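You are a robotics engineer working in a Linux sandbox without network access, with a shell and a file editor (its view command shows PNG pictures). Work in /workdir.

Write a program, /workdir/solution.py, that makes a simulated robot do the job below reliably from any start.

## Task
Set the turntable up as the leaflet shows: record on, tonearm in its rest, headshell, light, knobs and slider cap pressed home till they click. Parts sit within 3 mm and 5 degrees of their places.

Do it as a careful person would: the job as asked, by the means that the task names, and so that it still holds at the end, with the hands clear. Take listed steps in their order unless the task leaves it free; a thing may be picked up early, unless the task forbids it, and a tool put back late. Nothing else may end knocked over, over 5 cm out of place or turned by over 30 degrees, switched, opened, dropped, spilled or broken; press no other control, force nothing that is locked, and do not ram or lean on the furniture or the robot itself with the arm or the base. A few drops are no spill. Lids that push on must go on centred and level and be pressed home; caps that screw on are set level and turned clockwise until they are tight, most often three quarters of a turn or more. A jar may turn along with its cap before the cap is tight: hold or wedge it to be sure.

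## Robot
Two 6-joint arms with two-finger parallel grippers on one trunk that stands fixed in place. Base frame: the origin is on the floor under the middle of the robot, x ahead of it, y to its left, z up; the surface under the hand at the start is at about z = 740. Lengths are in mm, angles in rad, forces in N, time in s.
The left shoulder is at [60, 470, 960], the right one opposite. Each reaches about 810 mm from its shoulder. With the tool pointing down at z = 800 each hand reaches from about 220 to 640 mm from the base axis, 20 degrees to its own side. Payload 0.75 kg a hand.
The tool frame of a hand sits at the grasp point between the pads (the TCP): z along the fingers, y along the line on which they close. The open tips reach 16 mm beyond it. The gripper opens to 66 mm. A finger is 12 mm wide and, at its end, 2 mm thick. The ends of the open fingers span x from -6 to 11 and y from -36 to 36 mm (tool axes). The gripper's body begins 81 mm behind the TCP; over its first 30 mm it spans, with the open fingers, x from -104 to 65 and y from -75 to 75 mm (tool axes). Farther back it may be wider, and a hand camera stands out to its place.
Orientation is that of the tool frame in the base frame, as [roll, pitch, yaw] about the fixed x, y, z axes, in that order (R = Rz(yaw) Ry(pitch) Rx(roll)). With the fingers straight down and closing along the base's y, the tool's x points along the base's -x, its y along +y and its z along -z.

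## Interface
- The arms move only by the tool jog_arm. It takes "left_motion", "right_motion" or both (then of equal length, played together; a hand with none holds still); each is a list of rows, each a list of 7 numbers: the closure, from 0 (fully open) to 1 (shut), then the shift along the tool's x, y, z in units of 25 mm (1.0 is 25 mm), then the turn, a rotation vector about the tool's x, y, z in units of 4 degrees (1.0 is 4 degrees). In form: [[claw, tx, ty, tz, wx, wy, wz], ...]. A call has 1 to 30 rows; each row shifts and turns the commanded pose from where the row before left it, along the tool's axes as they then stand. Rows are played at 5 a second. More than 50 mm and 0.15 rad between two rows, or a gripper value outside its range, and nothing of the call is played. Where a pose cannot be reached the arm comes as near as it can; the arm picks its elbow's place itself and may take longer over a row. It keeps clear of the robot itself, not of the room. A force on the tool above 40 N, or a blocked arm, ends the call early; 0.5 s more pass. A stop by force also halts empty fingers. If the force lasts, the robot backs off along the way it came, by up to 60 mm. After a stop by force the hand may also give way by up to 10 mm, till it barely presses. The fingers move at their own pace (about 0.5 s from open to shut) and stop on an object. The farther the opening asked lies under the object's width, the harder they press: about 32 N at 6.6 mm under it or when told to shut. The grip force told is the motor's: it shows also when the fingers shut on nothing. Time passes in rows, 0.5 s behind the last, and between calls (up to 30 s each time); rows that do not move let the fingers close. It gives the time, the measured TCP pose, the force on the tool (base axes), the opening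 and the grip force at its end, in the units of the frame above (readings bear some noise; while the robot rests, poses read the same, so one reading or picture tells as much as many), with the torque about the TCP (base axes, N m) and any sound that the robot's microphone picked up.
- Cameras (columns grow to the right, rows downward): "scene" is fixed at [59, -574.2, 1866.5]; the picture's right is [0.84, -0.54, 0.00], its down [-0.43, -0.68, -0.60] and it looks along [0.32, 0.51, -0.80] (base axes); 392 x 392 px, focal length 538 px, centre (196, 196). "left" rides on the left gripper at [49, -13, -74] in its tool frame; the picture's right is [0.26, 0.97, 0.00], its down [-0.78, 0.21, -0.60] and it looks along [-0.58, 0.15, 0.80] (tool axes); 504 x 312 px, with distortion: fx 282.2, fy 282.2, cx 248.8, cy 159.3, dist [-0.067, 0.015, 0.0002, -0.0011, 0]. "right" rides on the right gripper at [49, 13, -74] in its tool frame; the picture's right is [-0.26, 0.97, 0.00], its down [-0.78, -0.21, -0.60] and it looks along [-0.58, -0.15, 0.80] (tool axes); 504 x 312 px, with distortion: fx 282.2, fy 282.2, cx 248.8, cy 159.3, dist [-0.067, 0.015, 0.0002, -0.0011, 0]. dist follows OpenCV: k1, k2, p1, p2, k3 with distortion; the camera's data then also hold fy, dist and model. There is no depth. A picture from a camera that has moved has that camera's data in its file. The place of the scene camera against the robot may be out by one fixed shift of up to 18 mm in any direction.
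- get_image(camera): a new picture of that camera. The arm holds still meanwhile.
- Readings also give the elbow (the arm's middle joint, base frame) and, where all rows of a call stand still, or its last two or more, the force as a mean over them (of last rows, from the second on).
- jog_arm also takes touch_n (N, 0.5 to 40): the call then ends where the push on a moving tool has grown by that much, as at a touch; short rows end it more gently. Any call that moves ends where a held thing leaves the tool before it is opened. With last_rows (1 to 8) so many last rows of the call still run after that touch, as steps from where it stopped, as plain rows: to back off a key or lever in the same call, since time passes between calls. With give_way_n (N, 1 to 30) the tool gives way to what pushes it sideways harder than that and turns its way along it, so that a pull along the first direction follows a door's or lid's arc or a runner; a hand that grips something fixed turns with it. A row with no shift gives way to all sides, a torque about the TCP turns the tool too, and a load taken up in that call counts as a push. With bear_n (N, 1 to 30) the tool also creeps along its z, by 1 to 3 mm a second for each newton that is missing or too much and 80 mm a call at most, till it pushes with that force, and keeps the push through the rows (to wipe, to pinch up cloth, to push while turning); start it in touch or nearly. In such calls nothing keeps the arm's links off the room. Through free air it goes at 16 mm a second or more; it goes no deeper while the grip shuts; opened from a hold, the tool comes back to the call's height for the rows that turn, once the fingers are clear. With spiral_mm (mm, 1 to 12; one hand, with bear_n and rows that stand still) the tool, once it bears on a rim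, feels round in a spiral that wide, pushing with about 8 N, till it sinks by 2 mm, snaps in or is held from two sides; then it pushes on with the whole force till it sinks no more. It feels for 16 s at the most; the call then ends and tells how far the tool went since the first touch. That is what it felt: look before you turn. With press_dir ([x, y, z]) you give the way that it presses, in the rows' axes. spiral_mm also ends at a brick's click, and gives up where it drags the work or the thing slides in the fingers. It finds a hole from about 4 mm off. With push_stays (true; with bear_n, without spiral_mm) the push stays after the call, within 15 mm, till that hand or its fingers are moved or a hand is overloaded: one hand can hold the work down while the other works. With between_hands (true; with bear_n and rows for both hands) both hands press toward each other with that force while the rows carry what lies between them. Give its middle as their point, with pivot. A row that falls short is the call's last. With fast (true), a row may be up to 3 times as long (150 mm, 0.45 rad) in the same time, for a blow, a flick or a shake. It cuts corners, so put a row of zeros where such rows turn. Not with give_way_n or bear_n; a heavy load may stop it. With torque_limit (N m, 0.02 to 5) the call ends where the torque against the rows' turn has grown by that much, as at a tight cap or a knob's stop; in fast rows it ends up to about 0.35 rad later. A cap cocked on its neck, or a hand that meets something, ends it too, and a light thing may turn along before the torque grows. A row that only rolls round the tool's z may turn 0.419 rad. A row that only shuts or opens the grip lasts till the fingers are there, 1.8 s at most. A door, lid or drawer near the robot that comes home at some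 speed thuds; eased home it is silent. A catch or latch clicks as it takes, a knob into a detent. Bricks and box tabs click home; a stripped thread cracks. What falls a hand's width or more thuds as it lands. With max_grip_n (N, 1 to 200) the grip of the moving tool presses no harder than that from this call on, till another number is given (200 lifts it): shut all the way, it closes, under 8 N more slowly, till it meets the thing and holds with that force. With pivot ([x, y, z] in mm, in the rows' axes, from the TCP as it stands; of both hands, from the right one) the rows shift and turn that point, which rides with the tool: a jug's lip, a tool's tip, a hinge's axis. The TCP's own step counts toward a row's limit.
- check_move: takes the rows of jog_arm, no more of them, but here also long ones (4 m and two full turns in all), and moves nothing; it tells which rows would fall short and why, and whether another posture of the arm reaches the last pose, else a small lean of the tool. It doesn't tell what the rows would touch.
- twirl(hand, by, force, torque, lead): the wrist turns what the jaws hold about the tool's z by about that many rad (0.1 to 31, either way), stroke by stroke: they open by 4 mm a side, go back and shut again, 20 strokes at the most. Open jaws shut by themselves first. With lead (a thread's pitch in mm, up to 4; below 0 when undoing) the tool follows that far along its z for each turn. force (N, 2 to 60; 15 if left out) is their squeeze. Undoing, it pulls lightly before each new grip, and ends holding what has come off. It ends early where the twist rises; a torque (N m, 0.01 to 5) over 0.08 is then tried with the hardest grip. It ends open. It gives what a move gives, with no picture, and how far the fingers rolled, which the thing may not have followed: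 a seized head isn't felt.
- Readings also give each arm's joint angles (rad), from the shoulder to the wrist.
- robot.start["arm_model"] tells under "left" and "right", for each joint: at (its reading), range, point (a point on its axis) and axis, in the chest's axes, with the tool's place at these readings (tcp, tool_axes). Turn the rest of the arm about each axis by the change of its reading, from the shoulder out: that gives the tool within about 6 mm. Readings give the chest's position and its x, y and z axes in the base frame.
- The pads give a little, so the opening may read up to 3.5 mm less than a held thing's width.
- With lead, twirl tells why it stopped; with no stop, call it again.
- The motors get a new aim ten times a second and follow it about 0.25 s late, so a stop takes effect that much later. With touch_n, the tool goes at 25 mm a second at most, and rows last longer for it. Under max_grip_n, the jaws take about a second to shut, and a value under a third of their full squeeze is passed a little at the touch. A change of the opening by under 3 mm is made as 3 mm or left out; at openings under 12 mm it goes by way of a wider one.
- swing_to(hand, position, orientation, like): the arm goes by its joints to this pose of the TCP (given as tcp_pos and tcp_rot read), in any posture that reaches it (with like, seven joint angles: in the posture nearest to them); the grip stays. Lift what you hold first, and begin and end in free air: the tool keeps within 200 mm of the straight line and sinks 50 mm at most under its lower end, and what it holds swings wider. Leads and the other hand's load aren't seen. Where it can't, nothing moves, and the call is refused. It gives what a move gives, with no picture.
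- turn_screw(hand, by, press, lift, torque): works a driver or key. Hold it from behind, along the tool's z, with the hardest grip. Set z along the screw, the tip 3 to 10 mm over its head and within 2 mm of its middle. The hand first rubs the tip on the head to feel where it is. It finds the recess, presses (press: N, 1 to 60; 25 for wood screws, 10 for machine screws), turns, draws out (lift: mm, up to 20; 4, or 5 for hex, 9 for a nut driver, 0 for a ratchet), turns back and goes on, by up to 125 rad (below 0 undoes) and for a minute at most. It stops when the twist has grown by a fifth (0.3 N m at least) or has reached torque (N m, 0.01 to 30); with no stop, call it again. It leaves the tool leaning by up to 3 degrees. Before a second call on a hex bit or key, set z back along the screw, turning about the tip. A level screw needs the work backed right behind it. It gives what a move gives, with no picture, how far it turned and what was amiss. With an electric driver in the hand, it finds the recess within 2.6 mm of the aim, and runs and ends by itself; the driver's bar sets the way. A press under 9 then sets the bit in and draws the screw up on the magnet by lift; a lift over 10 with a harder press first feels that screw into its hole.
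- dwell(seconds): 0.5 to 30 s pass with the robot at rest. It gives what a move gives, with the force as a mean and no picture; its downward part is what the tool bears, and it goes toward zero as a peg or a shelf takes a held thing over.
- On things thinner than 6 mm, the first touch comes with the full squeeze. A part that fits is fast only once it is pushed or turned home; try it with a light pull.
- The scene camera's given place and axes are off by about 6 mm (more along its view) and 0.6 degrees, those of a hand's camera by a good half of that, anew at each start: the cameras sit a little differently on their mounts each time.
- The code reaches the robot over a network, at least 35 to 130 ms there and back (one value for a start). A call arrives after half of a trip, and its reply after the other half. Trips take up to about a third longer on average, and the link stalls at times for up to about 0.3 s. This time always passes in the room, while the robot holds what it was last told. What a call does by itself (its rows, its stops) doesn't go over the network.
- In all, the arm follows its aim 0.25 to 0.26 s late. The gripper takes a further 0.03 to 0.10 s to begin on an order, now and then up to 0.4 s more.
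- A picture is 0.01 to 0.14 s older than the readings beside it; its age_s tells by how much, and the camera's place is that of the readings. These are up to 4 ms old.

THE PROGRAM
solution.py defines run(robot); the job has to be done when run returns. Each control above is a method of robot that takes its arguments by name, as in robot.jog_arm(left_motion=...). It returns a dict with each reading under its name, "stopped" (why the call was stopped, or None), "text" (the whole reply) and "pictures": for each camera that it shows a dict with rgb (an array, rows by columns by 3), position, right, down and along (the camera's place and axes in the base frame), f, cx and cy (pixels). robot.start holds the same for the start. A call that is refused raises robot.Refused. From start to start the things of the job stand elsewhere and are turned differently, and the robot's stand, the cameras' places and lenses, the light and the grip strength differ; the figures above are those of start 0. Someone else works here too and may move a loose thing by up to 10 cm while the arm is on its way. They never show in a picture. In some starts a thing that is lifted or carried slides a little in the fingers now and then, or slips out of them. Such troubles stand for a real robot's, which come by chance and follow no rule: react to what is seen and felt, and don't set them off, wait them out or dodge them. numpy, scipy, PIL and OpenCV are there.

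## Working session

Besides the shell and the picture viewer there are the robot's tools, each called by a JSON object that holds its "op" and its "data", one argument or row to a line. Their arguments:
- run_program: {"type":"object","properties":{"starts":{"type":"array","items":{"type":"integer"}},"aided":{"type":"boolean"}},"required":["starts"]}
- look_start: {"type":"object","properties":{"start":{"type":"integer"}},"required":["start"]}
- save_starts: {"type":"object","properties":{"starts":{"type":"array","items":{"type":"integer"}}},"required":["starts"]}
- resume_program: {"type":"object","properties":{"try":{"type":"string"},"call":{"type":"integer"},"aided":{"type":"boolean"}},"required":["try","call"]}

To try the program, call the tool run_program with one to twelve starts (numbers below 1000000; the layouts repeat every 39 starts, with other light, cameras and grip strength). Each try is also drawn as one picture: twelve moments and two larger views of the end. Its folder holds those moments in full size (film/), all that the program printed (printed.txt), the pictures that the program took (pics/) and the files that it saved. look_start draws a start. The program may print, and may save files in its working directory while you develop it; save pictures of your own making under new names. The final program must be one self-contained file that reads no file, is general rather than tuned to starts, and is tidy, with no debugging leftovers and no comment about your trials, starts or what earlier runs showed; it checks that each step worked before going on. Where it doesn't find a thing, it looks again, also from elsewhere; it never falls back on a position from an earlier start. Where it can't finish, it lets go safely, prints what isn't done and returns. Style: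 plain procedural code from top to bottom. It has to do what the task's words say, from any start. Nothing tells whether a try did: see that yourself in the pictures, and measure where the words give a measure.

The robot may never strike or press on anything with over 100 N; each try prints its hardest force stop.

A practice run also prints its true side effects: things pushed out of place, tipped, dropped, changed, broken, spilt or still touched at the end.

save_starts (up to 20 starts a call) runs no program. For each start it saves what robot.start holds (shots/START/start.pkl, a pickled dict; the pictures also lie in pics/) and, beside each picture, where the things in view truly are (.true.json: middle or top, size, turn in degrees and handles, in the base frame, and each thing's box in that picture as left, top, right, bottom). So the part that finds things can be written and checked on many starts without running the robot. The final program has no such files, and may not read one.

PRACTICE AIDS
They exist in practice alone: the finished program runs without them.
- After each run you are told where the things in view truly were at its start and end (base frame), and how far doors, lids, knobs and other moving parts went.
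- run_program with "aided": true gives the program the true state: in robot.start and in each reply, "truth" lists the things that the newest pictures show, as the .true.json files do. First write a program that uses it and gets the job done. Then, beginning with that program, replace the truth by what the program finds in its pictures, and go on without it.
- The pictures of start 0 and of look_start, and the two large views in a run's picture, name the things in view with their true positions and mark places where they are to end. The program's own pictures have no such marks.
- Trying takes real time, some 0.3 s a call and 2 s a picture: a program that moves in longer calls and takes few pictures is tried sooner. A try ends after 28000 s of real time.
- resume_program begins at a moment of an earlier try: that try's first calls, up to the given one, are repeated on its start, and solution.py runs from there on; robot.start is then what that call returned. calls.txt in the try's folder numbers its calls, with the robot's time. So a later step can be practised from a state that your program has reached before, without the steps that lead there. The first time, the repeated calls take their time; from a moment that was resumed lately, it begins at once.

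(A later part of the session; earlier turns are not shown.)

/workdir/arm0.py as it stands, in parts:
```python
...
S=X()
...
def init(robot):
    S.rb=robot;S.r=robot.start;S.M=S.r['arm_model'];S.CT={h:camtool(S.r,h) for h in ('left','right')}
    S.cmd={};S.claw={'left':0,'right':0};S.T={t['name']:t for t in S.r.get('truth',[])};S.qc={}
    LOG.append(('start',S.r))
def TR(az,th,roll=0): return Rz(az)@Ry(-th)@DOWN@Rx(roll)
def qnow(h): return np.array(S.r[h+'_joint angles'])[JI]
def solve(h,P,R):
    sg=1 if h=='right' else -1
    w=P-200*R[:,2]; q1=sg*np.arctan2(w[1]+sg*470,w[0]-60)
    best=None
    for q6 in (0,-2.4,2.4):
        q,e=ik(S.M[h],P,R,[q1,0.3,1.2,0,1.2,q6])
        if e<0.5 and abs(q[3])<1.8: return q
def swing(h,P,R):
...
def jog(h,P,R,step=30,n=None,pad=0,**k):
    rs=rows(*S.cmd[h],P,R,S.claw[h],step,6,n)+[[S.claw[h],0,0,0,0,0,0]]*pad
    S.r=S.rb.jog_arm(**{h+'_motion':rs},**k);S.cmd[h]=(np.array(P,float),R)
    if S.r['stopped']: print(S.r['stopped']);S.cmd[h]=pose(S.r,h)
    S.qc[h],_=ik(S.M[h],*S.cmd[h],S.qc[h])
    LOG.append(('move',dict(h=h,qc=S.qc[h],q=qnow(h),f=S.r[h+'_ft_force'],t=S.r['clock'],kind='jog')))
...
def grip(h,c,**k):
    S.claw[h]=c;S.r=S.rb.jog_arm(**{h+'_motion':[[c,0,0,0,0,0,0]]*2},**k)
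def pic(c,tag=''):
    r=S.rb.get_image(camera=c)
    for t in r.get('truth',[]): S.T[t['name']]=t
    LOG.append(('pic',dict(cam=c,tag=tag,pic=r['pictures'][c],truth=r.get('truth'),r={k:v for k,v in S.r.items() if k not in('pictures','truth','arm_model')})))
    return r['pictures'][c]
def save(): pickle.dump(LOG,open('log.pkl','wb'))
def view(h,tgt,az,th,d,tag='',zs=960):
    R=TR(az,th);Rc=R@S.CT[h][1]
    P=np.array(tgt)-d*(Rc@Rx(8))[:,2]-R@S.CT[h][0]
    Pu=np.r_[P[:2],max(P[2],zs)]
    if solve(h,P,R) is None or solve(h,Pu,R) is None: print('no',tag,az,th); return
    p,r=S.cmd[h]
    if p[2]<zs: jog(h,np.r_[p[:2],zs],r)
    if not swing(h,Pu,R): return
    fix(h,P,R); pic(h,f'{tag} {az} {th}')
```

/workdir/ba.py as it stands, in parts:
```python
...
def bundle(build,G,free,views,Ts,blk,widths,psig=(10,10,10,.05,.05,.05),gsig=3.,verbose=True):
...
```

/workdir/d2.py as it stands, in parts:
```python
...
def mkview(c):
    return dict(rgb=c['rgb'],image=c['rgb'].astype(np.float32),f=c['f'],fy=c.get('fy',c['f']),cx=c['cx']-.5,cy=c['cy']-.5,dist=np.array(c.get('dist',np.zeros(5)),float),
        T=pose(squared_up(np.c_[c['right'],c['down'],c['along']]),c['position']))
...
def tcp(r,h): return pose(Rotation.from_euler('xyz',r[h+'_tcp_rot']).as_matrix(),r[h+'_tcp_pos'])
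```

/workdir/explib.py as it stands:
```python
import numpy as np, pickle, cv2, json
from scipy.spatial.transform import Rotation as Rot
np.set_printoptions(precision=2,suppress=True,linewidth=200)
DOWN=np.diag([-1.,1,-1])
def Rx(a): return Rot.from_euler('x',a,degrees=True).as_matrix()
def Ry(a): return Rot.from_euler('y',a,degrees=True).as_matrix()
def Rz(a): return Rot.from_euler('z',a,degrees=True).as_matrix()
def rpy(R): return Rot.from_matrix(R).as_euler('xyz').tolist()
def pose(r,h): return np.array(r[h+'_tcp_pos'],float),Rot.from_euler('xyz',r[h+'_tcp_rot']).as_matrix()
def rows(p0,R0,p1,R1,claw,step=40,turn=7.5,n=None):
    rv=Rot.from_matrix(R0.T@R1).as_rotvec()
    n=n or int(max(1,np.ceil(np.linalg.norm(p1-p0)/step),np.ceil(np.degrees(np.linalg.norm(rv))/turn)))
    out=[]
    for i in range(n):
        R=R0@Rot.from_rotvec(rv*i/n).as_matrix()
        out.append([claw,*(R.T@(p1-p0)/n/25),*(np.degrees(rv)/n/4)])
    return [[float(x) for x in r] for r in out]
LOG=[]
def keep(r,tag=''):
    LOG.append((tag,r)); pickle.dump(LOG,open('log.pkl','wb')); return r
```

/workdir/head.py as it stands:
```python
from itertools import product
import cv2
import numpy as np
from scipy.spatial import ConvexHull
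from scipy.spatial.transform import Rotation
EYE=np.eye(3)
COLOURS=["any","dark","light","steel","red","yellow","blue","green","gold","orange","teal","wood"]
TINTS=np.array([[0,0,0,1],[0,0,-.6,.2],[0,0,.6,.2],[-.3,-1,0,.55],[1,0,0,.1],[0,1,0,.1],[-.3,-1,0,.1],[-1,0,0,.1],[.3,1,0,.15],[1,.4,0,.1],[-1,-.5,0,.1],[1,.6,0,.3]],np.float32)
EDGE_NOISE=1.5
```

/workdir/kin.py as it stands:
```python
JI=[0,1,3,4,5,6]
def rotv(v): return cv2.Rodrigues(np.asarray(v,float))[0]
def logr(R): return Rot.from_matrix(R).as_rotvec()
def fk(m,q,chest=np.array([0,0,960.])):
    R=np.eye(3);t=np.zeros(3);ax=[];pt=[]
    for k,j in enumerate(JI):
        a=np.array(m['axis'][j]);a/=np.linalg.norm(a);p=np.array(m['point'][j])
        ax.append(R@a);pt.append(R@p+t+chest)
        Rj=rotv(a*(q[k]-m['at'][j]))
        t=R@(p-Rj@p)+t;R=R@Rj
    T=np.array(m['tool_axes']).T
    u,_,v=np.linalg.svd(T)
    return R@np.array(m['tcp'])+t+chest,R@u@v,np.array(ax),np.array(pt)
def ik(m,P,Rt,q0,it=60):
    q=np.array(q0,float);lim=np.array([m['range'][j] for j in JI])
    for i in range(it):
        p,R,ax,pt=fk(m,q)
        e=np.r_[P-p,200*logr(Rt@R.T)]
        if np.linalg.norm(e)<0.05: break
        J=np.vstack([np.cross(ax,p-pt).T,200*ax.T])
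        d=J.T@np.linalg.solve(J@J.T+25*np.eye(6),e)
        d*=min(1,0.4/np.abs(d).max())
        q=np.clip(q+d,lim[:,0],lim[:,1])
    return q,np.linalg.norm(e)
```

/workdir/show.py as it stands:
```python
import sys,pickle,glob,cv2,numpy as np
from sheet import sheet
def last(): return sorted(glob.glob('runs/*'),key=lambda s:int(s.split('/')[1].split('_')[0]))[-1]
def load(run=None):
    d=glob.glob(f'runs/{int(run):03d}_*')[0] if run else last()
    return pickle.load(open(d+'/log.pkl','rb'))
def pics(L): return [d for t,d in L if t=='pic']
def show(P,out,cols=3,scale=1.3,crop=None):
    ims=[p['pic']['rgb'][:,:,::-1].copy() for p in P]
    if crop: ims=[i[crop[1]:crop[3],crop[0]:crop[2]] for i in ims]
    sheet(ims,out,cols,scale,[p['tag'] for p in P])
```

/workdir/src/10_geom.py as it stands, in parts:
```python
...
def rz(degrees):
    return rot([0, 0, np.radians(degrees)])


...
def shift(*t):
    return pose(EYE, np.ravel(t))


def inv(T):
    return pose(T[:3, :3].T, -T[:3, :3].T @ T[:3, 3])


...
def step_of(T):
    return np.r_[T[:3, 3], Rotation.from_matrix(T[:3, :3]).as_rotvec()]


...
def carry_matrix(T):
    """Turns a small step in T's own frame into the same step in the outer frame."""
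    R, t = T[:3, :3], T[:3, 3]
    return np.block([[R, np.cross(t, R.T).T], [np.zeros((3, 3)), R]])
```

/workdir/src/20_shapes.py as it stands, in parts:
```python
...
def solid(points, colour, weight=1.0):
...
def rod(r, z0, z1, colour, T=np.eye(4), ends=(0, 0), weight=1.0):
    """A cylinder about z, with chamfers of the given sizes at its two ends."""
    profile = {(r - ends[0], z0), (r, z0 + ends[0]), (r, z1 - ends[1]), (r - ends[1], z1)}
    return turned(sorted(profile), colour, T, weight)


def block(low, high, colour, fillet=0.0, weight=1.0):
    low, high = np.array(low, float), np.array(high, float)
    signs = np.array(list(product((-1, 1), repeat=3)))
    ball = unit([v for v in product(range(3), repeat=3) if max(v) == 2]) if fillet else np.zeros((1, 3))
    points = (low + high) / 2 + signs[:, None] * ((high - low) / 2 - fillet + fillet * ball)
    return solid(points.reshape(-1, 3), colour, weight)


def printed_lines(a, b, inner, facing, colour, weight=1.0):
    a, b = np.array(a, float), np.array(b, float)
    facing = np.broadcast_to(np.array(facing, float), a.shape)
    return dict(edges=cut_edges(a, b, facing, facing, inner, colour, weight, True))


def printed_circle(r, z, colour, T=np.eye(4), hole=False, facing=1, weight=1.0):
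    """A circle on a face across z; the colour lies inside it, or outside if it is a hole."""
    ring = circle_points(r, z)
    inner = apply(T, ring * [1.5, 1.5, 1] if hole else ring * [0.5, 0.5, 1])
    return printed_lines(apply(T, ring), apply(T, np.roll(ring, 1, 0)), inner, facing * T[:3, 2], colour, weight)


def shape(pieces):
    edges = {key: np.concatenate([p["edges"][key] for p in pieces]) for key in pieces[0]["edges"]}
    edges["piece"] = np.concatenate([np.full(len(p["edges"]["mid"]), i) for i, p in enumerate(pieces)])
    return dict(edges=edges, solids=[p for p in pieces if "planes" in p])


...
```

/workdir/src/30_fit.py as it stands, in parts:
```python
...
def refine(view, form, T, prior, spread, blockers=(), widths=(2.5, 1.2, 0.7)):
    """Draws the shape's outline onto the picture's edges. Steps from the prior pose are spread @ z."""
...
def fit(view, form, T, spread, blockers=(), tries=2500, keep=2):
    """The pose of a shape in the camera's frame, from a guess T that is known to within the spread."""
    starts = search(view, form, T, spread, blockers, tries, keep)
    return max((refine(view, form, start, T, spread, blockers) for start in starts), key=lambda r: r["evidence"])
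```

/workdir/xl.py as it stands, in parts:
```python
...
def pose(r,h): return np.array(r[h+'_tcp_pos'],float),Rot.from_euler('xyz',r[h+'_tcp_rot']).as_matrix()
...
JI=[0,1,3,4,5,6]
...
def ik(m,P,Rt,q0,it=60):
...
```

View /workdir/v/a.png

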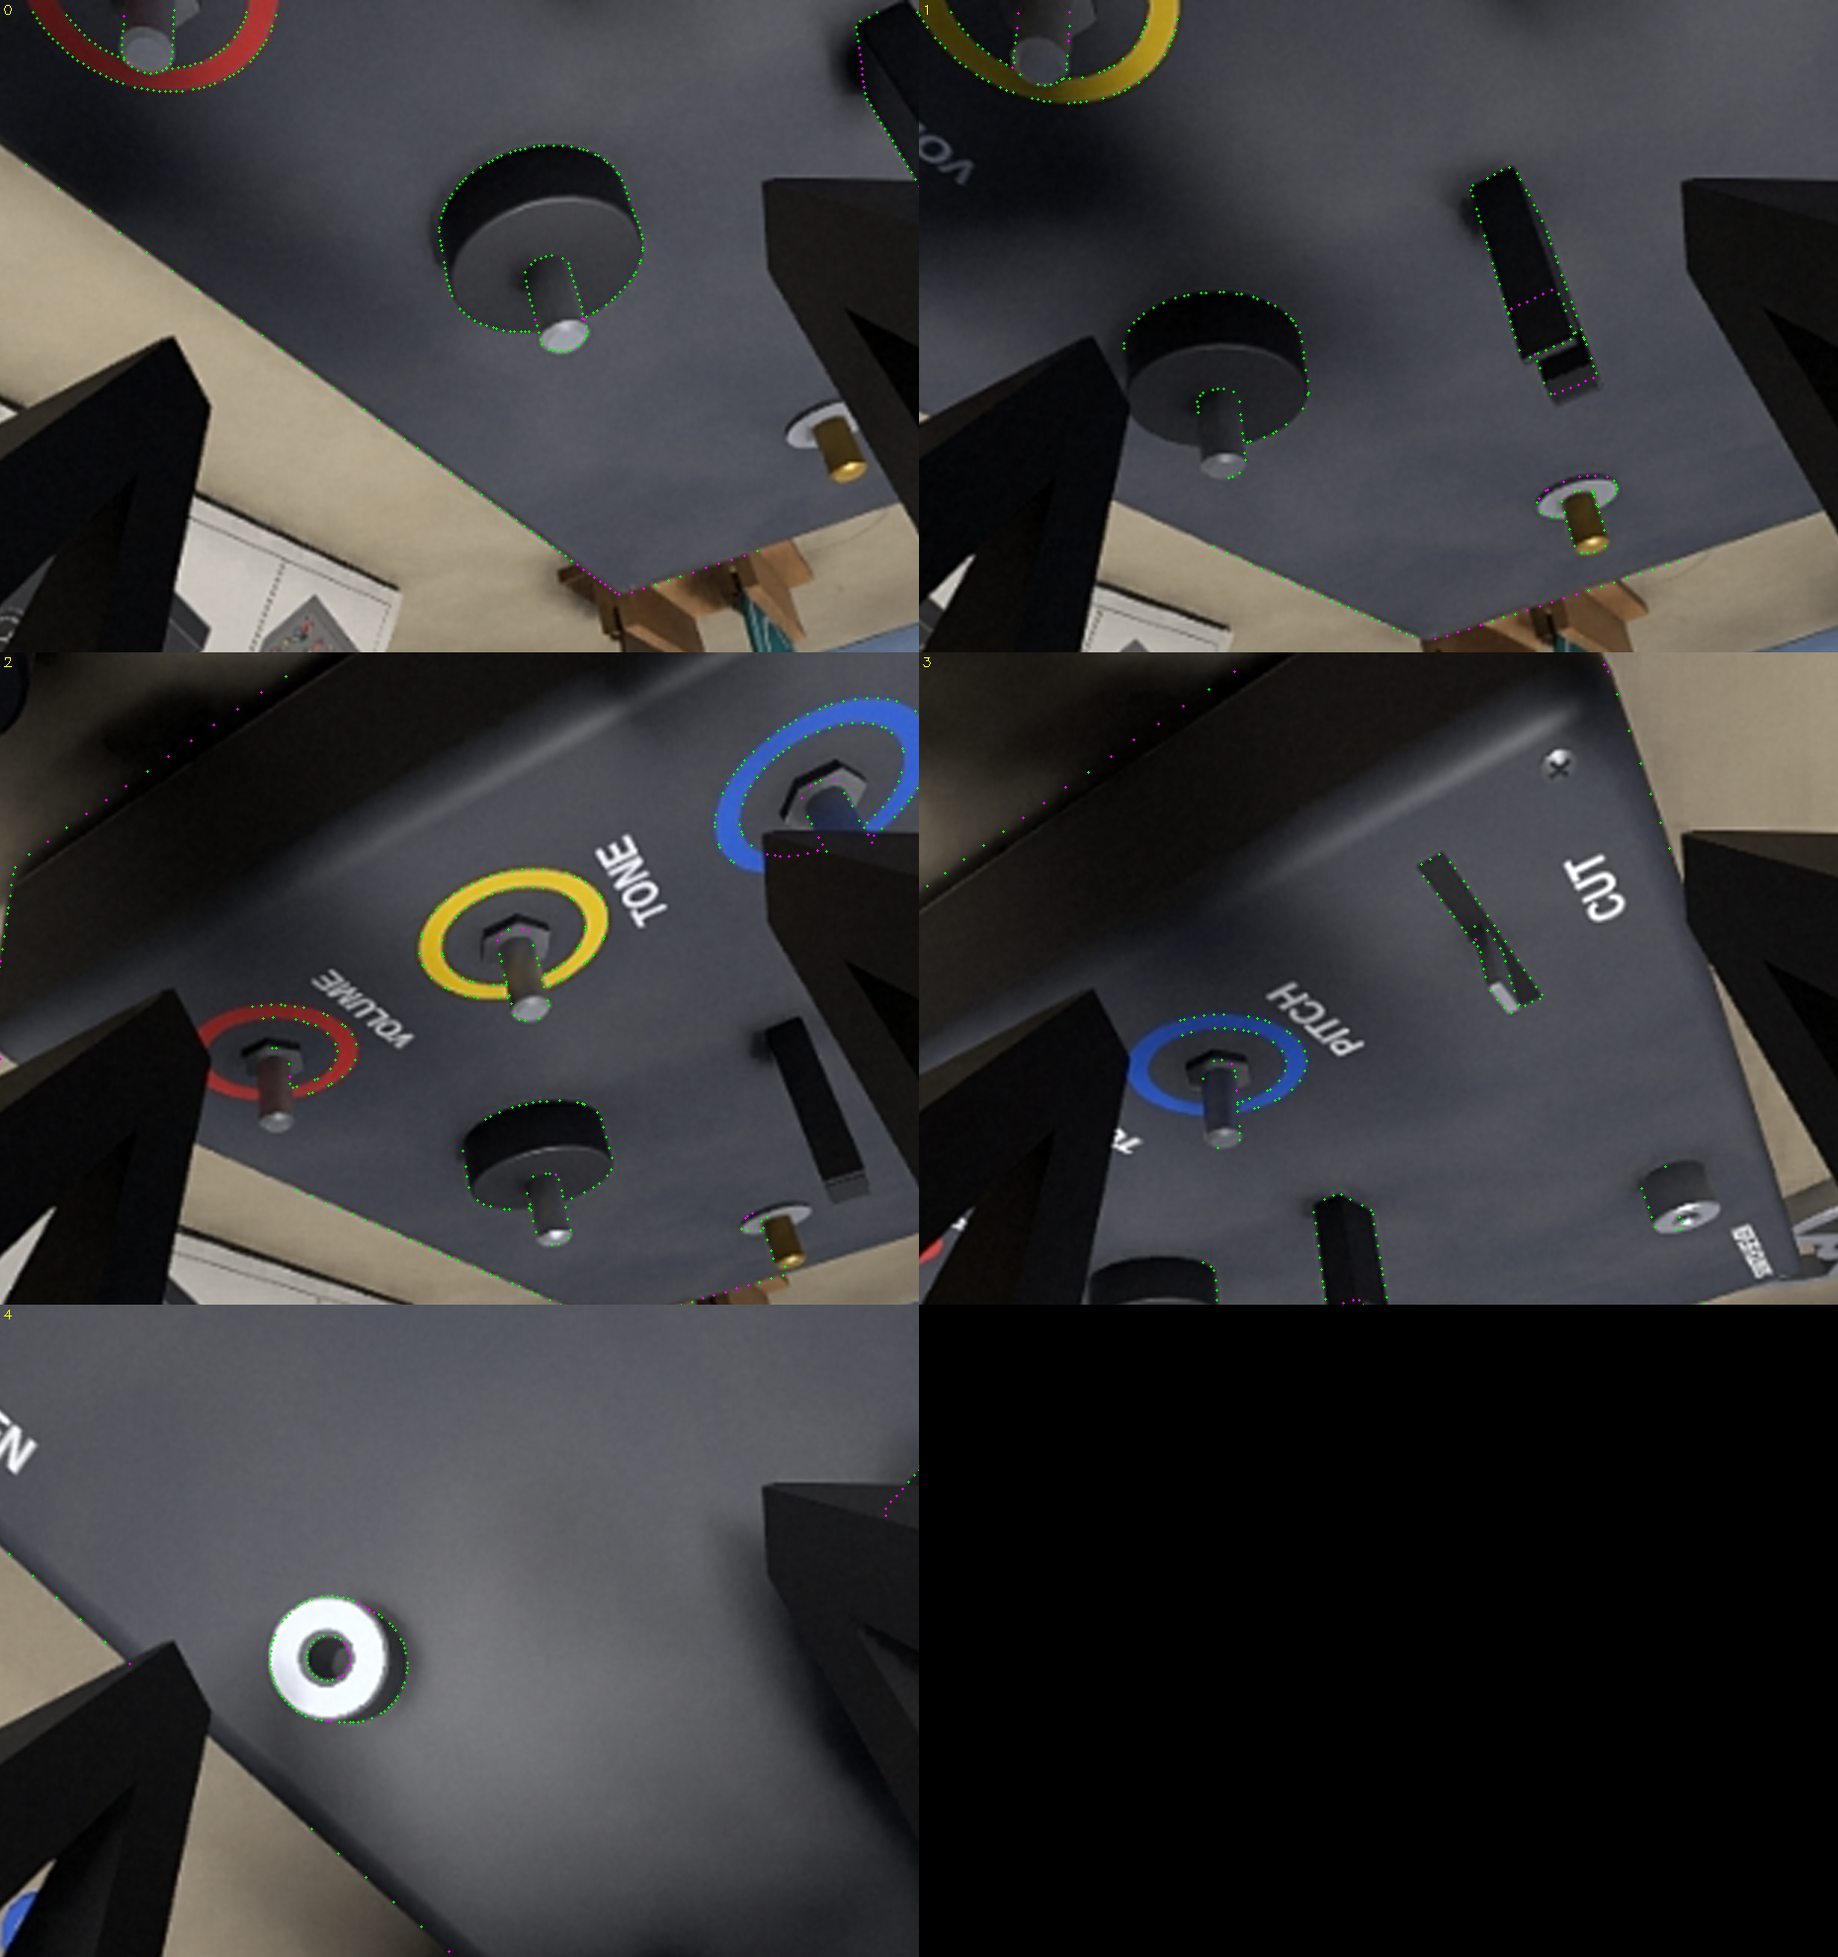

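```bash
cd /workdir; cat > basem.py <<'E'
G={'H':45,'kx': 126.61, 'ky0': 72.89, 'ky1': 22.39, 'ky2': -28.01, 'ro': 15.66, 'ri': 11.97, 'kr': 2.9, 'kh': 14.77, 'px': 58.09, 'py': 50.63, 'pr': 17.15, 'ph': 11.77, 'pinr': 3.94, 'pinh': 26.78, 'sx': 3.55, 'sy': -84.67, 'sr': 9.04, 'sh': 12.05, 'shole': 3.9, 'ox': -65.23, 'oy': 12.44, 'wr': 12.03, 'wh': 1.0, 'postr': 4.9, 'posth': 17.17, 'ry': -11.89, 'rw': 7.84, 'rt': 3.89, 'rh': 26.46, 'ri2': 4.68, 'tx': 126.71, 'ty': -80.45, 'tw': 3.92, 'tt': 0.89, 'th': 11.69, 'sl': 20.25, 'sw': 2.09, 'fil': 4.0,'rtop':35.5,'X':160,'Y':110,'nr':6.2,'nh':2}
def basemodel(G):
    g=type('g',(),G);H=g.H;P=[block((-g.X,-g.Y,0),(g.X,g.Y,H),'dark',g.fil,0.5)]
    P[0]['edges']['weight']*=P[0]['edges']['mid'][:,2]>12
    for y,c in ((g.ky0,'red'),(g.ky1,'yellow'),(g.ky2,'blue')):
        T=shift(g.kx,y,H)
        P+=[printed_circle(g.ro,0,c,T),printed_circle(g.ri,0,c,T,hole=True),rod(g.kr,g.nh,g.kh,'any',T,(0,.6),.5)]
    T=shift(g.px,g.py,H);P+=[rod(g.pr,0,g.ph,'dark',T,(0,.7),.5),rod(g.pinr,g.ph,g.pinh,'any',T,(0,.8),.5)]
    T=shift(g.sx,g.sy,H);P+=[rod(g.sr,0,g.sh,'any',T,(0,.5)),printed_circle(g.shole,g.sh,'light',T,hole=True,weight=.5)]
    T=shift(g.ox,g.oy,H);P+=[printed_circle(g.wr,g.wh,'light',T),rod(g.postr,g.wh,g.posth,'gold',T,(0,.8))]
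    P+=[block((g.px-g.rw,g.ry-g.rt,H),(g.px+g.rw,g.ry+g.rt,H+g.rh),'dark',0,.5)]
    P+=[block((g.px+s*(g.rw+g.ri2)/2-(g.rw-g.ri2)/2,g.ry-g.rt,H+g.rh),(g.px+s*(g.rw+g.ri2)/2+(g.rw-g.ri2)/2,g.ry+g.rt,H+g.rtop),'dark',0,.5) for s in(-1,1)]
    P+=[block((g.tx-g.tw,g.ty-g.tt,H),(g.tx+g.tw,g.ty+g.tt,H+g.th),'any',0,.5)]
    c=np.array([[1,1,0],[-1,1,0],[-1,-1,0],[1,-1,0]])*[g.sl,g.sw,0]+[g.tx,g.ty,H]
    P+=[printed_lines(c,np.roll(c,1,0),c.mean(0),(0,0,1),'dark',.5)]
    return shape(P)
def fingers(w):
    P=[]
    for s in(-1,1):
        V=np.array([(-6,0,16),(6,0,16),(-6,2,16),(6,2,16),(-24,0,-60),(32,0,-60),(-24,22,-60),(32,22,-60)],float)
        V[:,1]=s*(V[:,1]+w/2);P.append(solid(V,'dark'))
    return shape(P)
E
cat > an3.py <<'E'
exec(open('d2.py').read()+open('basem.py').read()+open('ba.py').read())
L=load(8);P=[p for p in pics(L) if p['cam']!='scene' and p['tag'][:3]!='gri'][2:]
F=fingers(66)
V=[mkview(p['pic']) for p in P];bl=[[(F,inv(v['T'])@tcp(p['r'],p['cam'])@shift(-3,0,0),3)] for v,p in zip(V,P)]
free=[k for k in G if k not in('fil','H','X','Y','nr','nh')]
_,k,Ts=pickle.load(open('g8.pkl','rb'));Ts=[T@shift(0,0,2.37) for T in Ts]
for fil in (3,4,5,6):
    G['fil']=fil;G2,T2=bundle(basemodel,G,free,V,Ts,bl,[1.5,1,1,.7])
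    pickle.dump((G2,T2),open(f'g8_{fil}.pkl','wb'))
E
python3 an3.py | grep -v '^1'
```

```text
0.7 rms 0.289 w 0.791 max dg 0.31
{'H': 45.0, 'kx': 126.86, 'ky0': 73.1, 'ky1': 22.53, 'ky2': -27.99, 'ro': 15.69, 'ri': 12.0, 'kr': 2.95, 'kh': 14.61, 'px': 58.23, 'py': 50.77, 'pr': 17.11, 'ph': 12.17, 'pinr': 3.98, 'pinh': 27.04, 'sx': 3.72, 'sy': -84.65, 'sr': 8.93, 'sh': 12.83, 'shole': 3.3, 'ox': -64.8, 'oy': 12.28, 'wr': 12.16, 'wh': 2.38, 'postr': 4.89, 'posth': 18.41, 'ry': -11.83, 'rw': 7.84, 'rt': 3.88, 'rh': 26.85, 'ri2': 4.66, 'tx': 126.96, 'ty': -80.55, 'tw': 3.93, 'tt': 0.92, 'th': 11.73, 'sl': 20.27, 'sw': 2.1, 'fil': 3.0, 'rtop': 33.69, 'X': 160.0, 'Y': 110.0, 'nr': 6.2, 'nh': 2.0}
sig {}
0.7 rms 0.272 w 0.796 max dg 0.25
{'H': 45.0, 'kx': 126.63, 'ky0': 72.82, 'ky1': 22.4, 'ky2': -27.97, 'ro': 15.65, 'ri': 11.96, 'kr': 2.94, 'kh': 14.55, 'px': 58.18, 'py': 50.56, 'pr': 17.07, 'ph': 12.06, 'pinr': 3.94, 'pinh': 26.96, 'sx': 3.83, 'sy': -84.46, 'sr': 8.92, 'sh': 12.66, 'shole': 3.27, 'ox': -64.56, 'oy': 12.2, 'wr': 12.13, 'wh': 2.24, 'postr': 4.87, 'posth': 18.23, 'ry': -11.86, 'rw': 7.82, 'rt': 3.87, 'rh': 26.79, 'ri2': 4.65, 'tx': 126.72, 'ty': -80.38, 'tw': 3.91, 'tt': 0.91, 'th': 11.69, 'sl': 20.22, 'sw': 2.09, 'fil': 4.0, 'rtop': 33.66, 'X': 160.0, 'Y': 110.0, 'nr': 6.2, 'nh': 2.0}
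sig {}
0.7 rms 0.251 w 0.8 max dg 0.22
{'H': 45.0, 'kx': 126.38, 'ky0': 72.51, 'ky1': 22.26, 'ky2': -27.96, 'ro': 15.6, 'ri': 11.93, 'kr': 2.93, 'kh': 14.53, 'px': 58.12, 'py': 50.36, 'pr': 17.04, 'ph': 11.94, 'pinr': 3.94, 'pinh': 26.82, 'sx': 3.91, 'sy': -84.26, 'sr': 8.91, 'sh': 12.54, 'shole': 3.26, 'ox': -64.34, 'oy': 12.15, 'wr': 12.1, 'wh': 2.08, 'postr': 4.87, 'posth': 18.02, 'ry': -11.89, 'rw': 7.8, 'rt': 3.86, 'rh': 26.66, 'ri2': 4.65, 'tx': 126.45, 'ty': -80.21, 'tw': 3.93, 'tt': 0.93, 'th': 11.63, 'sl': 20.17, 'sw': 2.09, 'fil': 5.0, 'rtop': 33.6, 'X': 160.0, 'Y': 110.0, 'nr': 6.2, 'nh': 2.0}
sig {}
0.7 rms 0.239 w 0.801 max dg 0.26
{'H': 45.0, 'kx': 126.13, 'ky0': 72.22, 'ky1': 22.13, 'ky2': -27.95, 'ro': 15.55, 'ri': 11.89, 'kr': 2.92, 'kh': 14.47, 'px': 58.06, 'py': 50.17, 'pr': 17.01, 'ph': 11.81, 'pinr': 3.92, 'pinh': 26.68, 'sx': 3.98, 'sy': -84.07, 'sr': 8.92, 'sh': 12.35, 'shole': 3.23, 'ox': -64.12, 'oy': 12.1, 'wr': 12.07, 'wh': 1.9, 'postr': 4.85, 'posth': 17.8, 'ry': -11.91, 'rw': 7.77, 'rt': 3.86, 'rh': 26.57, 'ri2': 4.63, 'tx': 126.16, 'ty': -80.04, 'tw': 3.9, 'tt': 0.93, 'th': 11.6, 'sl': 20.1, 'sw': 2.09, 'fil': 6.0, 'rtop': 33.45, 'X': 160.0, 'Y': 110.0, 'nr': 6.2, 'nh': 2.0}
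sig {}
```

```bash
cd /workdir; python3 - <<'E'
s=open('basem.py').read().split('\n',1)[1]
G={'H':47,'kx':126,'ky0':72,'ky1':22,'ky2':-28,'ro':15.5,'ri':11.9,'kr':2.95,'kh':14.5,'px':58,'py':50,'pr':17,'ph':11.8,'pinr':3.95,'pinh':26.7,'sx':4,'sy':-84,'sr':8.95,'sh':12.2,'shole':3.3,'ox':-64,'oy':12,'wr':12,'wh':1.9,'postr':4.9,'posth':17.8,'ry':-12,'rw':7.8,'rt':3.9,'rh':26.6,'ri2':4.6,'tx':126,'ty':-80,'tw':3.9,'tt':.95,'th':11.7,'sl':20,'sw':2.05,'fil':6.3,'rtop':33.6,'X':160,'Y':110,'nr':6.2,'nh':2}
open('basem.py','w').write('G='+repr(G)+'\n'+s)
E
cat > an4.py <<'E'
exec(open('d2.py').read()+open('basem.py').read())
import sys
run=int(sys.argv[1]);L=load(run)
b=[t for t in L[0][1]['truth'] if t['name']=='turntable base'][0];B=pose(rz(b['yaw']),[*b['centre'][:2],740])
form=basemodel(G);F=fingers(66);out=[];hist={'left':[],'right':[]}
for t,p in L:
    if t=='move': hist[p['h']].append(p)
    if t!='pic' or p['cam']=='scene' or p['tag'][:3]=='gri' or len(hist[p['cam']])<2: continue
    h=p['cam'];v=mkview(p['pic']);T=inv(v['T'])@B;tool=inv(v['T'])@tcp(p['r'],h)
    sp=carry_matrix(inv(T))@np.diag([8,8,8,.05,.05,.05]);bl=[(F,tool@shift(-2,0,0),4)]
    r=fit(v,form,T,sp,bl,tries=6000,keep=3)
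    r=refine(v,form,r['T'],r['T'],sp,bl,(1,.7))
    if r['support']>.75: out.append(dict(h=h,T=r['T'],info=r['information'],q=np.array(p['r'][h+'_joint angles'])[[0,1,3,4,5,6]],tcp=tcp(p['r'],h),cam=v['T'],hist=hist[h][-4:],tag=p['tag'],f=p['r'][h+'_ft_force'],tq=p['r'][h+'_torque']))
    else: print('bad',p['tag'],r['support'])
pickle.dump((out,B,L[0][1]['arm_model']),open(f'cal{run}.pkl','wb'))
E
python3 an4.py 8
cat > an5.py <<'E'
exec(open('d2.py').read())
import sys
from xl import fk,ik,JI
out,B,M=pickle.load(open(f'cal{sys.argv[1]}.pkl','rb'))
import matplotlib
E
cat > an5.py <<'E'
exec(open('d2.py').read())
import sys
from xl import fk,ik,JI
out,B,M=pickle.load(open(f'cal{sys.argv[1]}.pkl','rb'))
np.set_printoptions(precision=1)
for d in out:
    h=d['h'];C=B@inv(d['T']);tool=C@inv(d['cam'])@d['tcp']
    q,e=ik(M[h],tool[:3,3],tool[:3,:3],d['q'])
    E=step_of(inv(d['tcp'])@tool)
    print(h[0],np.degrees(d['q']),'dq',1000*(q-d['q']),'dp',tool[:3,3]-d['tcp'][:3,3],'rot',np.degrees(d['tcp'][:3,:3]@E[3:]))
E
python3 an5.py 8 | awk 'NR%2==0'
```

```text
r [ 41.   31.8  89.7  19.5  36.8 -42.5] dq [-34.7  28.1 -52.6  71.8  65.5 -42.8] dp [ 8.9 -1.6  1. ] rot [ 1.5  3.3 -0.7]
r [ 57.4  36.7  79.5 -15.3  56.1  65.4] dq [-54.6   8.9  -9.9  75.2  29.6 -72. ] dp [  9.5 -15.1  -4.9] rot [-0.2  4.1 -1.3]
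r [  53.7   24.8  106.1  -33.1   14.8 -137.2] dq [-34.3  10.2   6.9  51.1  25.6 -25.1] dp [  8.2 -18.2 -11.1] rot [-1.4  2.1 -3.3]
r [ 38.2  23.8 108.9  29.2  27.5 -55.8] dq [-36.9  23.8 -44.8  70.5  59.6 -45.7] dp [ 9.5 -0.3  1.6] rot [ 1.9  2.9 -1.1]
r [ 63.3  25.1 103.9 -19.   45.1  76.1] dq [-60.5   5.8  -1.3  73.5  28.4 -75.7] dp [ 10.4 -16.7  -4.4] rot [-1.2  3.5 -2.2]
r [ 60.1  15.8 127.1 -84.1  12.2 -79.5] dq [-32.   16.   -1.6  57.4  48.5 -34.8] dp [ 15.5 -17.6  -6.9] rot [-2.1 -0.3 -4.4]
r [  65.3   29.7  100.7  -35.2   16.1 -133.9] dq [-32.1   8.1   9.4  29.3  32.6  -8.9] dp [ 12.2 -18.2 -10.8] rot [-2.2  1.4 -3.3]
r [  57.3   45.3   69.6   -9.5   28.3 -166.4] dq [-34.7   2.3  18.4  75.   15.3 -53.4] dp [  7.3 -15.8 -11.9] rot [-0.7  3.  -1.4]
r [  56.3    7.6  112.   -46.8   19.6 -122.4] dq [-33.9  13.3   7.9  39.   26.7 -13.8] dp [ 10.2 -17.  -13.2] rot [-1.5  2.1 -3.4]
r [ 58.2  39.7  64.1 -27.6  69.5 -99.6] dq [-27.6  12.4  -5.6  71.2  35.3 -42.9] dp [ -1.7 -11.1 -11.8] rot [-1.   4.6 -1.3]
r [ 31.6  11.2 101.8  51.3  53.2  92.4] dq [-36.2   7.9  12.6  86.2  27.6 -73. ] dp [ 4.  -4.5  2.6] rot [ 3.4  1.3 -0. ]
r [ 34.   27.2  78.4  39.8  61.4 101.8] dq [-37.2   4.1  14.3  79.2  27.4 -68.3] dp [ 2.9 -7.1  1.3] rot [3.1 2.  0.6]
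r [  62.2    8.7  101.4  -38.8   48.5 -111.8] dq [-33.6   8.3   9.7  66.1  26.  -36.6] dp [  2.  -14.8 -14.3] rot [-1.7  3.6 -2.3]
r [ 55.3  44.3  39.3   3.1  83.2 166.9] dq [-34.9 -35.1  81.5  71.9  -3.5 -58.7] dp [ -2.3 -13.9  -4.7] rot [0.3 3.9 1.6]
r [40.4 37.2 72.8 40.5 67.5 85.9] dq [-39.8   2.6  15.9  76.6  28.  -69.8] dp [ 4.8 -7.6  3.5] rot [3.4 2.3 0.2]
r [  61.7   18.3   99.7  -38.4   31.1 -121.8] dq [-32.2  10.   11.8  51.1  25.8 -24. ] dp [  7.1 -17.  -13.4] rot [-1.7  2.6 -2.9]
r [ 47.   38.9  53.8   4.5  72.7 162.6] dq [-35.7 -17.8  46.   73.    9.6 -58.6] dp [ -2.9 -12.3  -5.2] rot [1.  3.8 1. ]
r [  65.9    2.6  115.   -49.9   39.7 -102.8] dq [-33.5  12.9   9.   58.   28.  -30.5] dp [  6.  -17.2 -14.2] rot [-2.1  2.7 -3.3]
r [ 38.5  17.   97.8  32.7  41.4 121.4] dq [-36.6   4.4  14.1  85.5  26.  -68.9] dp [ 1.7 -7.  -2.8] rot [ 1.9  2.4 -0.2]
r [ 64.1   6.  120.5 -72.7  24.  -88. ] dq [-36.8  17.1   5.5  30.3  32.2  -3.9] dp [ 14.3 -18.3 -11.3] rot [-1.7  1.  -4.4]
r [  67.     3.5  106.6  -35.1   47.9 -117.2] dq [-30.6   4.9  19.8  56.5  21.  -27.7] dp [  1.5 -14.9 -14.3] rot [-2.   3.3 -2.2]
l [  62.5   17.5  105.3  -52.    26.1 -108.5] dq [-11.5   1.9  -4.1  23.7   0.9 -17.6] dp [ 4.4  2.7 -0.6] rot [0.1 0.5 0.7]
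l [  56.    17.6  106.4  -43.5   31.1 -112.1] dq [-10.6   5.7  -9.3  18.5   4.8 -14.5] dp [ 4.   2.7 -0.6] rot [0.  0.5 0.7]
l [ 43.5   8.3 101.   33.9  38.2 128.6] dq [-8.4  5.3 -9.1 16.6 20.4 -5.6] dp [0.9 0.7 0.6] rot [-0.3  1.1  0. ]
l [  62.5   27.1   76.   -21.3   65.9 -115.2] dq [ -9.2   8.  -13.   12.4  10.5  -8.4] dp [ 3.4  1.3 -0.8] rot [0.2 0.7 0.5]
l [ 75.2   9.2 110.8 -52.6  62.  -75. ] dq [-13.    1.2   2.5  -1.8  -1.7  -1.7] dp [ 4.7  3.5 -1.2] rot [0.3 0.  0.7]
l [  51.5   33.7   70.3  -15.5   70.3 -109.3] dq [ -8.8  11.7 -22.5   9.4  15.1  -7.5] dp [ 3.6  0.9 -0.1] rot [0.1 0.5 0.4]
l [  47.1   50.3   45.    -3.3   77.7 -157.3] dq [ -5.5  17.9 -36.3  12.4  26.6  -4.9] dp [ 1.8 -0.5  0.3] rot [-0.1  0.8  0.2]
l [28.6 22.  84.2 48.2 68.1 89.9] dq [-7.8  3.5 -8.8 10.5 19.9  4.4] dp [0.5 1.3 2.6] rot [-0.5  1.  -0.1]
l [  45.1   37.    48.    -9.2   90.5 -119.8] dq [ -18.    78.6 -116.7   29.4   66.8  -24.6] dp [ 7.9 -2.7 -8.5] rot [ 0.2  2.5 -0. ]
l [ 43.   37.1  66.3  12.   72.6 107.8] dq [-6.5  2.9 -8.9 12.3 20.8  0.9] dp [-0.1  2.   1. ] rot [0.1 1.1 0.3]
l [ 50.3  49.6  46.    7.5  82.1 114.3] dq [-7.6  3.5 -9.5 11.8 22.8 -1.9] dp [-0.2  2.9  1.1] rot [0.2 1.1 0.2]
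l [ 33.2   9.5 121.6  80.1  20.9  80.7] dq [ -6.4   1.6  -8.  -10.6  14.5  20.4] dp [ 1.5 -0.2  1.5] rot [-0.7  0.6  0.1]
l [ 46.7  51.5  40.6  14.5  77.3 129. ] dq [ -7.4  12.  -27.2  14.5  29.4   1.2] dp [0.2 1.3 0.9] rot [0.1 1.1 0. ]
```

```bash
cd /workdir; sed -i 's/    fix(h,P,R); pic(h,f/    fix(h,P,R,pad=5); pic(h,f/' arm0.py; cat > e1.py <<'E'
def run(robot):
    init(robot)
    swing('left',[300,450,1050],DOWN);swing('right',[300,-350,1050],DOWN)
    pic('scene');pic('left');pic('right')
    T=S.T
    c=lambda n:np.array(T[n]['centre'])
    B=lambda x,y,z:np.r_[c('turntable base')[:2],0]+Rz(T['turntable base']['yaw'])@np.array([x,y,z])
    rng=np.random.default_rng(int(c('turntable base')[0]))
    for h,sg in (('right',1),('left',-1)):
        n=0
        while n<36:
            tgt=B(sg*rng.uniform(-20,90),rng.uniform(-60,40),785)
            az=sg*rng.uniform(-50,150);th=rng.uniform(-10,30)
            if n%2: az+=180;th=rng.uniform(-50,0)
            d=rng.uniform(190,300)
            R=TR(az,th,rng.uniform(-25,25));Rc=R@S.CT[h][1]
            P=np.array(tgt)-d*(Rc@Rx(8))[:,2]-R@S.CT[h][0]
            if P[2]<880 or P[0]>c('turntable base')[0]+80: continue
            Pu=P+rng.uniform(-30,30,3);Pu[2]=max(Pu[2],950);Ru=R@rotv(rng.uniform(-.1,.1,3))
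            if solve(h,P,R) is None or solve(h,Pu,Ru) is None: continue
            p,r=S.cmd[h]
            if p[2]<950: jog(h,np.r_[p[:2],950],r)
            if not swing(h,Pu,Ru): continue
            jog(h,P,R,pad=6);pic(h,'cal');n+=1
            if n==5:
                q0=S.qc[h].copy()
                for k in [1,2,3,4,5,6,5,4,3,2,1,0,-1,-2,0]:
                    p,r,_,_=fk(S.M[h],q0+k*0.006*np.array([1,-1,-1,1,1,1]));jog(h,p,r,pad=6);LOG[-1][1]['kind']='hyst'
                    if k in(6,-2): pic(h,'cal')
                for k in range(3): S.r=robot.dwell(seconds=3);print(qnow(h).round(4).tolist(),S.r[h+'_tcp_pos'],S.r[h+'_ft_force'])
        jog(h,S.cmd[h][0]+[0,0,50],S.cmd[h][1]);swing(h,[330,-sg*400,1050],DOWN)
        swing(h,[450,-sg*600,980],TR(0,-20))
        for cl in (0,.25,.5,.75,1): grip(h,cl);jog(h,*S.cmd[h],pad=3);pic(h,'grip');print(cl,S.r[h+'_gripper_width'])
        grip(h,0);swing(h,[330,-sg*400,1050],DOWN)
    save()
E
cat explib.py kin.py arm0.py e1.py > solution.py
```

```text
(no output)
```

{"op": "run_program", "data": {
  "starts": [13,19,23],
  "aided": true
}}

```text
start 13: the program ran to its end; ended at 506 s after 357 calls; force stops 0; side effects: none; picture: runs/009_start13/film.png
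truly, at the start (base frame, mm): turntable base middle [415.0, -30.0, 780.0], turned -90.0 degrees; spindle hub middle [235.0, 141.0, 761.0], turned -72.0 degrees; platter middle [283.0, 287.0, 747.0], turned 90.0 degrees; slipmat middle [466.0, 241.0, 832.0], turned -83.0 degrees; single adapter middle [232.0, 56.0, 748.0], turned 20.0 degrees; vinyl record middle [524.0, 248.0, 835.0], turned -83.0 degrees; tonearm middle [529.0, -249.0, 753.0], turned -73.0 degrees; counterweight middle [496.0, -334.0, 770.0], turned -88.0 degrees; headshell middle [241.0, -140.0, 749.0], turned -97.0 degrees; target light middle [336.0, -255.0, 747.0], turned 80.0 degrees; red knob middle [322.0, -366.0, 749.0], turned 21.0 degrees; yellow knob middle [560.0, -95.0, 749.0], turned -36.0 degrees; blue knob middle [241.0, -80.0, 749.0], turned -101.0 degrees; slider cap middle [329.0, -421.0, 747.0], turned 175.0 degrees; record rack middle [496.0, 245.0, 760.0], turned -83.0 degrees; parts block middle [521.0, -332.0, 750.0], turned -88.0 degrees
truly, at the end (base frame, mm): turntable base middle [415.0, -30.0, 780.0], turned -90.0 degrees; spindle hub middle [235.0, 141.0, 761.0], turned -72.0 degrees; platter middle [283.0, 287.0, 747.0], turned 90.0 degrees; slipmat middle [466.0, 241.0, 832.0], turned -83.0 degrees; single adapter middle [232.0, 56.0, 748.0], turned 20.0 degrees; vinyl record middle [524.0, 248.0, 835.0], turned -83.0 degrees; tonearm middle [529.0, -249.0, 753.0], turned -73.0 degrees; counterweight middle [496.0, -334.0, 770.0], turned -88.0 degrees; headshell middle [241.0, -140.0, 749.0], turned -97.0 degrees; target light middle [336.0, -255.0, 747.0], turned 80.0 degrees; red knob middle [322.0, -366.0, 749.0], turned 21.0 degrees; yellow knob middle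 [560.0, -95.0, 749.0], turned -36.0 degrees; blue knob middle [241.0, -80.0, 749.0], turned -101.0 degrees; slider cap middle [329.0, -421.0, 747.0], turned 175.0 degrees; parts block middle [521.0, -332.0, 750.0], turned -88.0 degrees; record rack middle [496.0, 245.0, 760.0], turned -83.0 degrees
[1.061, 0.733, 0.895, -0.098, 1.456, 1.29] [348.2, 5.6, 927.1] [2.0, 1.8, -0.4]
[1.061, 0.733, 0.895, -0.098, 1.457, 1.29] [347.9, 5.7, 927.3] [0.5, 0.7, 0.1]
[1.061, 0.733, 0.895, -0.096, 1.457, 1.29] [347.8, 6.0, 927.4] [0.9, 1.5, 0.4]
0 65.9
0.25 50.0
0.5 33.1
0.75 16.9
1 0.0
[0.489, 0.255, 1.894, 0.527, 0.749, -1.962] [419.2, 201.7, 893.3] [-1.5, 2.6, -2.3]
[0.489, 0.255, 1.892, 0.527, 0.749, -1.962] [419.4, 201.2, 893.8] [-1.7, 0.7, -1.3]
[0.489, 0.253, 1.89, 0.527, 0.749, -1.962] [419.5, 201.1, 894.4] [-1.5, 1.1, -0.8]
0 65.9
0.25 50.0
0.5 33.1
0.75 16.9
1 0.0

start 19: the program ran to its end; ended at 512 s after 354 calls; force stops 0; side effects: none; picture: runs/009_start19/film.png
truly, at the start (base frame, mm): turntable base middle [415.0, -16.0, 780.0], turned -91.0 degrees; spindle hub middle [240.0, 180.0, 761.0], turned -3.0 degrees; platter middle [272.0, 332.0, 747.0], turned 172.0 degrees; slipmat middle [451.0, 253.0, 832.0], turned -78.0 degrees; single adapter middle [251.0, -73.0, 748.0], turned 142.0 degrees; vinyl record middle [508.0, 265.0, 835.0], turned -78.0 degrees; tonearm middle [475.0, -231.0, 753.0], turned -96.0 degrees; counterweight middle [469.0, -317.0, 770.0], turned -115.0 degrees; headshell middle [249.0, -129.0, 749.0], turned -83.0 degrees; target light middle [574.0, -64.0, 747.0], turned -118.0 degrees; red knob middle [324.0, -318.0, 749.0], turned -87.0 degrees; yellow knob middle [213.0, 68.0, 749.0], turned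 -92.0 degrees; blue knob middle [267.0, 81.0, 749.0], turned -35.0 degrees; slider cap middle [285.0, -263.0, 747.0], turned 26.0 degrees; record rack middle [480.0, 260.0, 760.0], turned -78.0 degrees; parts block middle [492.0, -326.0, 750.0], turned -115.0 degrees
truly, at the end (base frame, mm): turntable base middle [417.0, -46.0, 780.0], turned -91.0 degrees; spindle hub middle [240.0, 180.0, 761.0], turned -3.0 degrees; single adapter middle [251.0, -73.0, 748.0], turned 142.0 degrees; tonearm middle [475.0, -231.0, 753.0], turned -96.0 degrees; counterweight middle [469.0, -317.0, 770.0], turned -115.0 degrees; headshell middle [249.0, -129.0, 749.0], turned -83.0 degrees; target light middle [574.0, -64.0, 747.0], turned -118.0 degrees; red knob middle [324.0, -318.0, 749.0], turned -87.0 degrees; yellow knob middle [213.0, 68.0, 749.0], turned -92.0 degrees; blue knob middle [267.0, 81.0, 749.0], turned -35.0 degrees; slider cap middle [285.0, -263.0, 747.0], turned 26.0 degrees; parts block middle [492.0, -326.0, 750.0], turned -115.0 degrees; record rack middle [480.0, 260.0, 760.0], turned -78.0 degrees
[1.07, 0.799, 0.78, -0.101, 1.513, 1.295] [349.3, 17.5, 925.3] [-1.4, -6.1, -1.8]
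[1.072, 0.799, 0.778, -0.096, 1.515, 1.295] [348.3, 17.9, 925.7] [-1.4, -4.1, -1.9]
[1.072, 0.799, 0.777, -0.096, 1.515, 1.295] [348.3, 18.2, 926.2] [-2.3, -3.7, -1.7]
0 66.0
0.25 50.0
0.5 33.0
0.75 17.1
1 0.0
[0.86, 0.323, 1.691, 0.284, 0.853, 0.625] [340.8, 79.4, 909.7] [1.2, -0.9, 0.5]
[0.86, 0.323, 1.691, 0.284, 0.853, 0.625] [340.6, 79.2, 909.8] [0.1, -0.6, 0.1]
[0.86, 0.323, 1.691, 0.284, 0.853, 0.625] [340.3, 79.3, 909.9] [1.1, -0.5, 0.3]
0 66.0
0.25 50.0
0.5 33.0
0.75 15.9
1 0.0

start 23: the program ran to its end; ended at 516 s after 358 calls; force stops 0; side effects: none; picture: runs/009_start23/film.png
truly, at the start (base frame, mm): turntable base middle [430.0, 30.0, 780.0], turned -93.0 degrees; spindle hub middle [244.0, 210.0, 761.0], turned -158.0 degrees; platter middle [304.0, 381.0, 747.0], turned -179.0 degrees; slipmat middle [458.0, 354.0, 832.0], turned -103.0 degrees; single adapter middle [216.0, 125.0, 748.0], turned -149.0 degrees; vinyl record middle [515.0, 341.0, 835.0], turned -103.0 degrees; tonearm middle [457.0, -183.0, 753.0], turned -86.0 degrees; counterweight middle [445.0, -284.0, 770.0], turned -87.0 degrees; headshell middle [208.0, -69.0, 749.0], turned -81.0 degrees; target light middle [335.0, -209.0, 747.0], turned 45.0 degrees; red knob middle [231.0, -191.0, 749.0], turned 95.0 degrees; yellow knob middle [220.0, -125.0, 749.0], turned 7.0 degrees; blue knob middle [288.0, -296.0, 749.0], turned 59.0 degrees; slider cap middle [610.0, -288.0, 747.0], turned -111.0 degrees; parts block middle [470.0, -282.0, 750.0], turned -87.0 degrees; record rack middle [487.0, 347.0, 760.0], turned -103.0 degrees
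truly, at the end (base frame, mm): turntable base middle [430.0, 30.0, 780.0], turned -93.0 degrees; spindle hub middle [244.0, 210.0, 761.0], turned -158.0 degrees; platter middle [304.0, 381.0, 747.0], turned -179.0 degrees; slipmat middle [458.0, 354.0, 832.0], turned -103.0 degrees; single adapter middle [216.0, 125.0, 748.0], turned -149.0 degrees; vinyl record middle [515.0, 341.0, 835.0], turned -103.0 degrees; tonearm middle [457.0, -183.0, 753.0], turned -86.0 degrees; counterweight middle [445.0, -284.0, 770.0], turned -87.0 degrees; headshell middle [208.0, -69.0, 749.0], turned -81.0 degrees; target light middle [335.0, -209.0, 747.0], turned 45.0 degrees; red knob middle [231.0, -191.0, 749.0], turned 95.0 degrees; yellow knob middle [220.0, -125.0, 749.0], turned 7.0 degrees; blue knob middle [288.0, -296.0, 749.0], turned 59.0 degrees; slider cap middle [610.0, -288.0, 747.0], turned -111.0 degrees; record rack middle [487.0, 347.0, 760.0], turned -103.0 degrees; parts block middle [470.0, -282.0, 750.0], turned -87.0 degrees
[0.726, 0.442, 1.686, 0.452, 0.737, -0.024] [393.7, -95.0, 866.8] [-0.4, -2.0, -0.7]
[0.728, 0.44, 1.686, 0.454, 0.737, -0.024] [393.8, -94.5, 867.2] [0.1, -0.5, -0.3]
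[0.728, 0.44, 1.684, 0.454, 0.737, -0.024] [394.0, -94.2, 867.5] [-0.5, -0.5, -0.3]
0 66.0
0.25 50.0
0.5 33.0
0.75 15.9
1 0.0
[0.644, 0.234, 1.815, 0.016, 0.883, -1.084] [406.1, 206.5, 904.2] [0.6, 1.0, -2.2]
[0.646, 0.234, 1.815, 0.016, 0.885, -1.084] [406.2, 206.5, 904.6] [0.6, -0.4, -1.8]
[0.646, 0.234, 1.813, 0.016, 0.885, -1.084] [406.3, 206.2, 905.0] [0.4, 0.2, -1.0]
0 66.0
0.25 50.0
0.5 33.0
0.75 15.9
1 0.0
```

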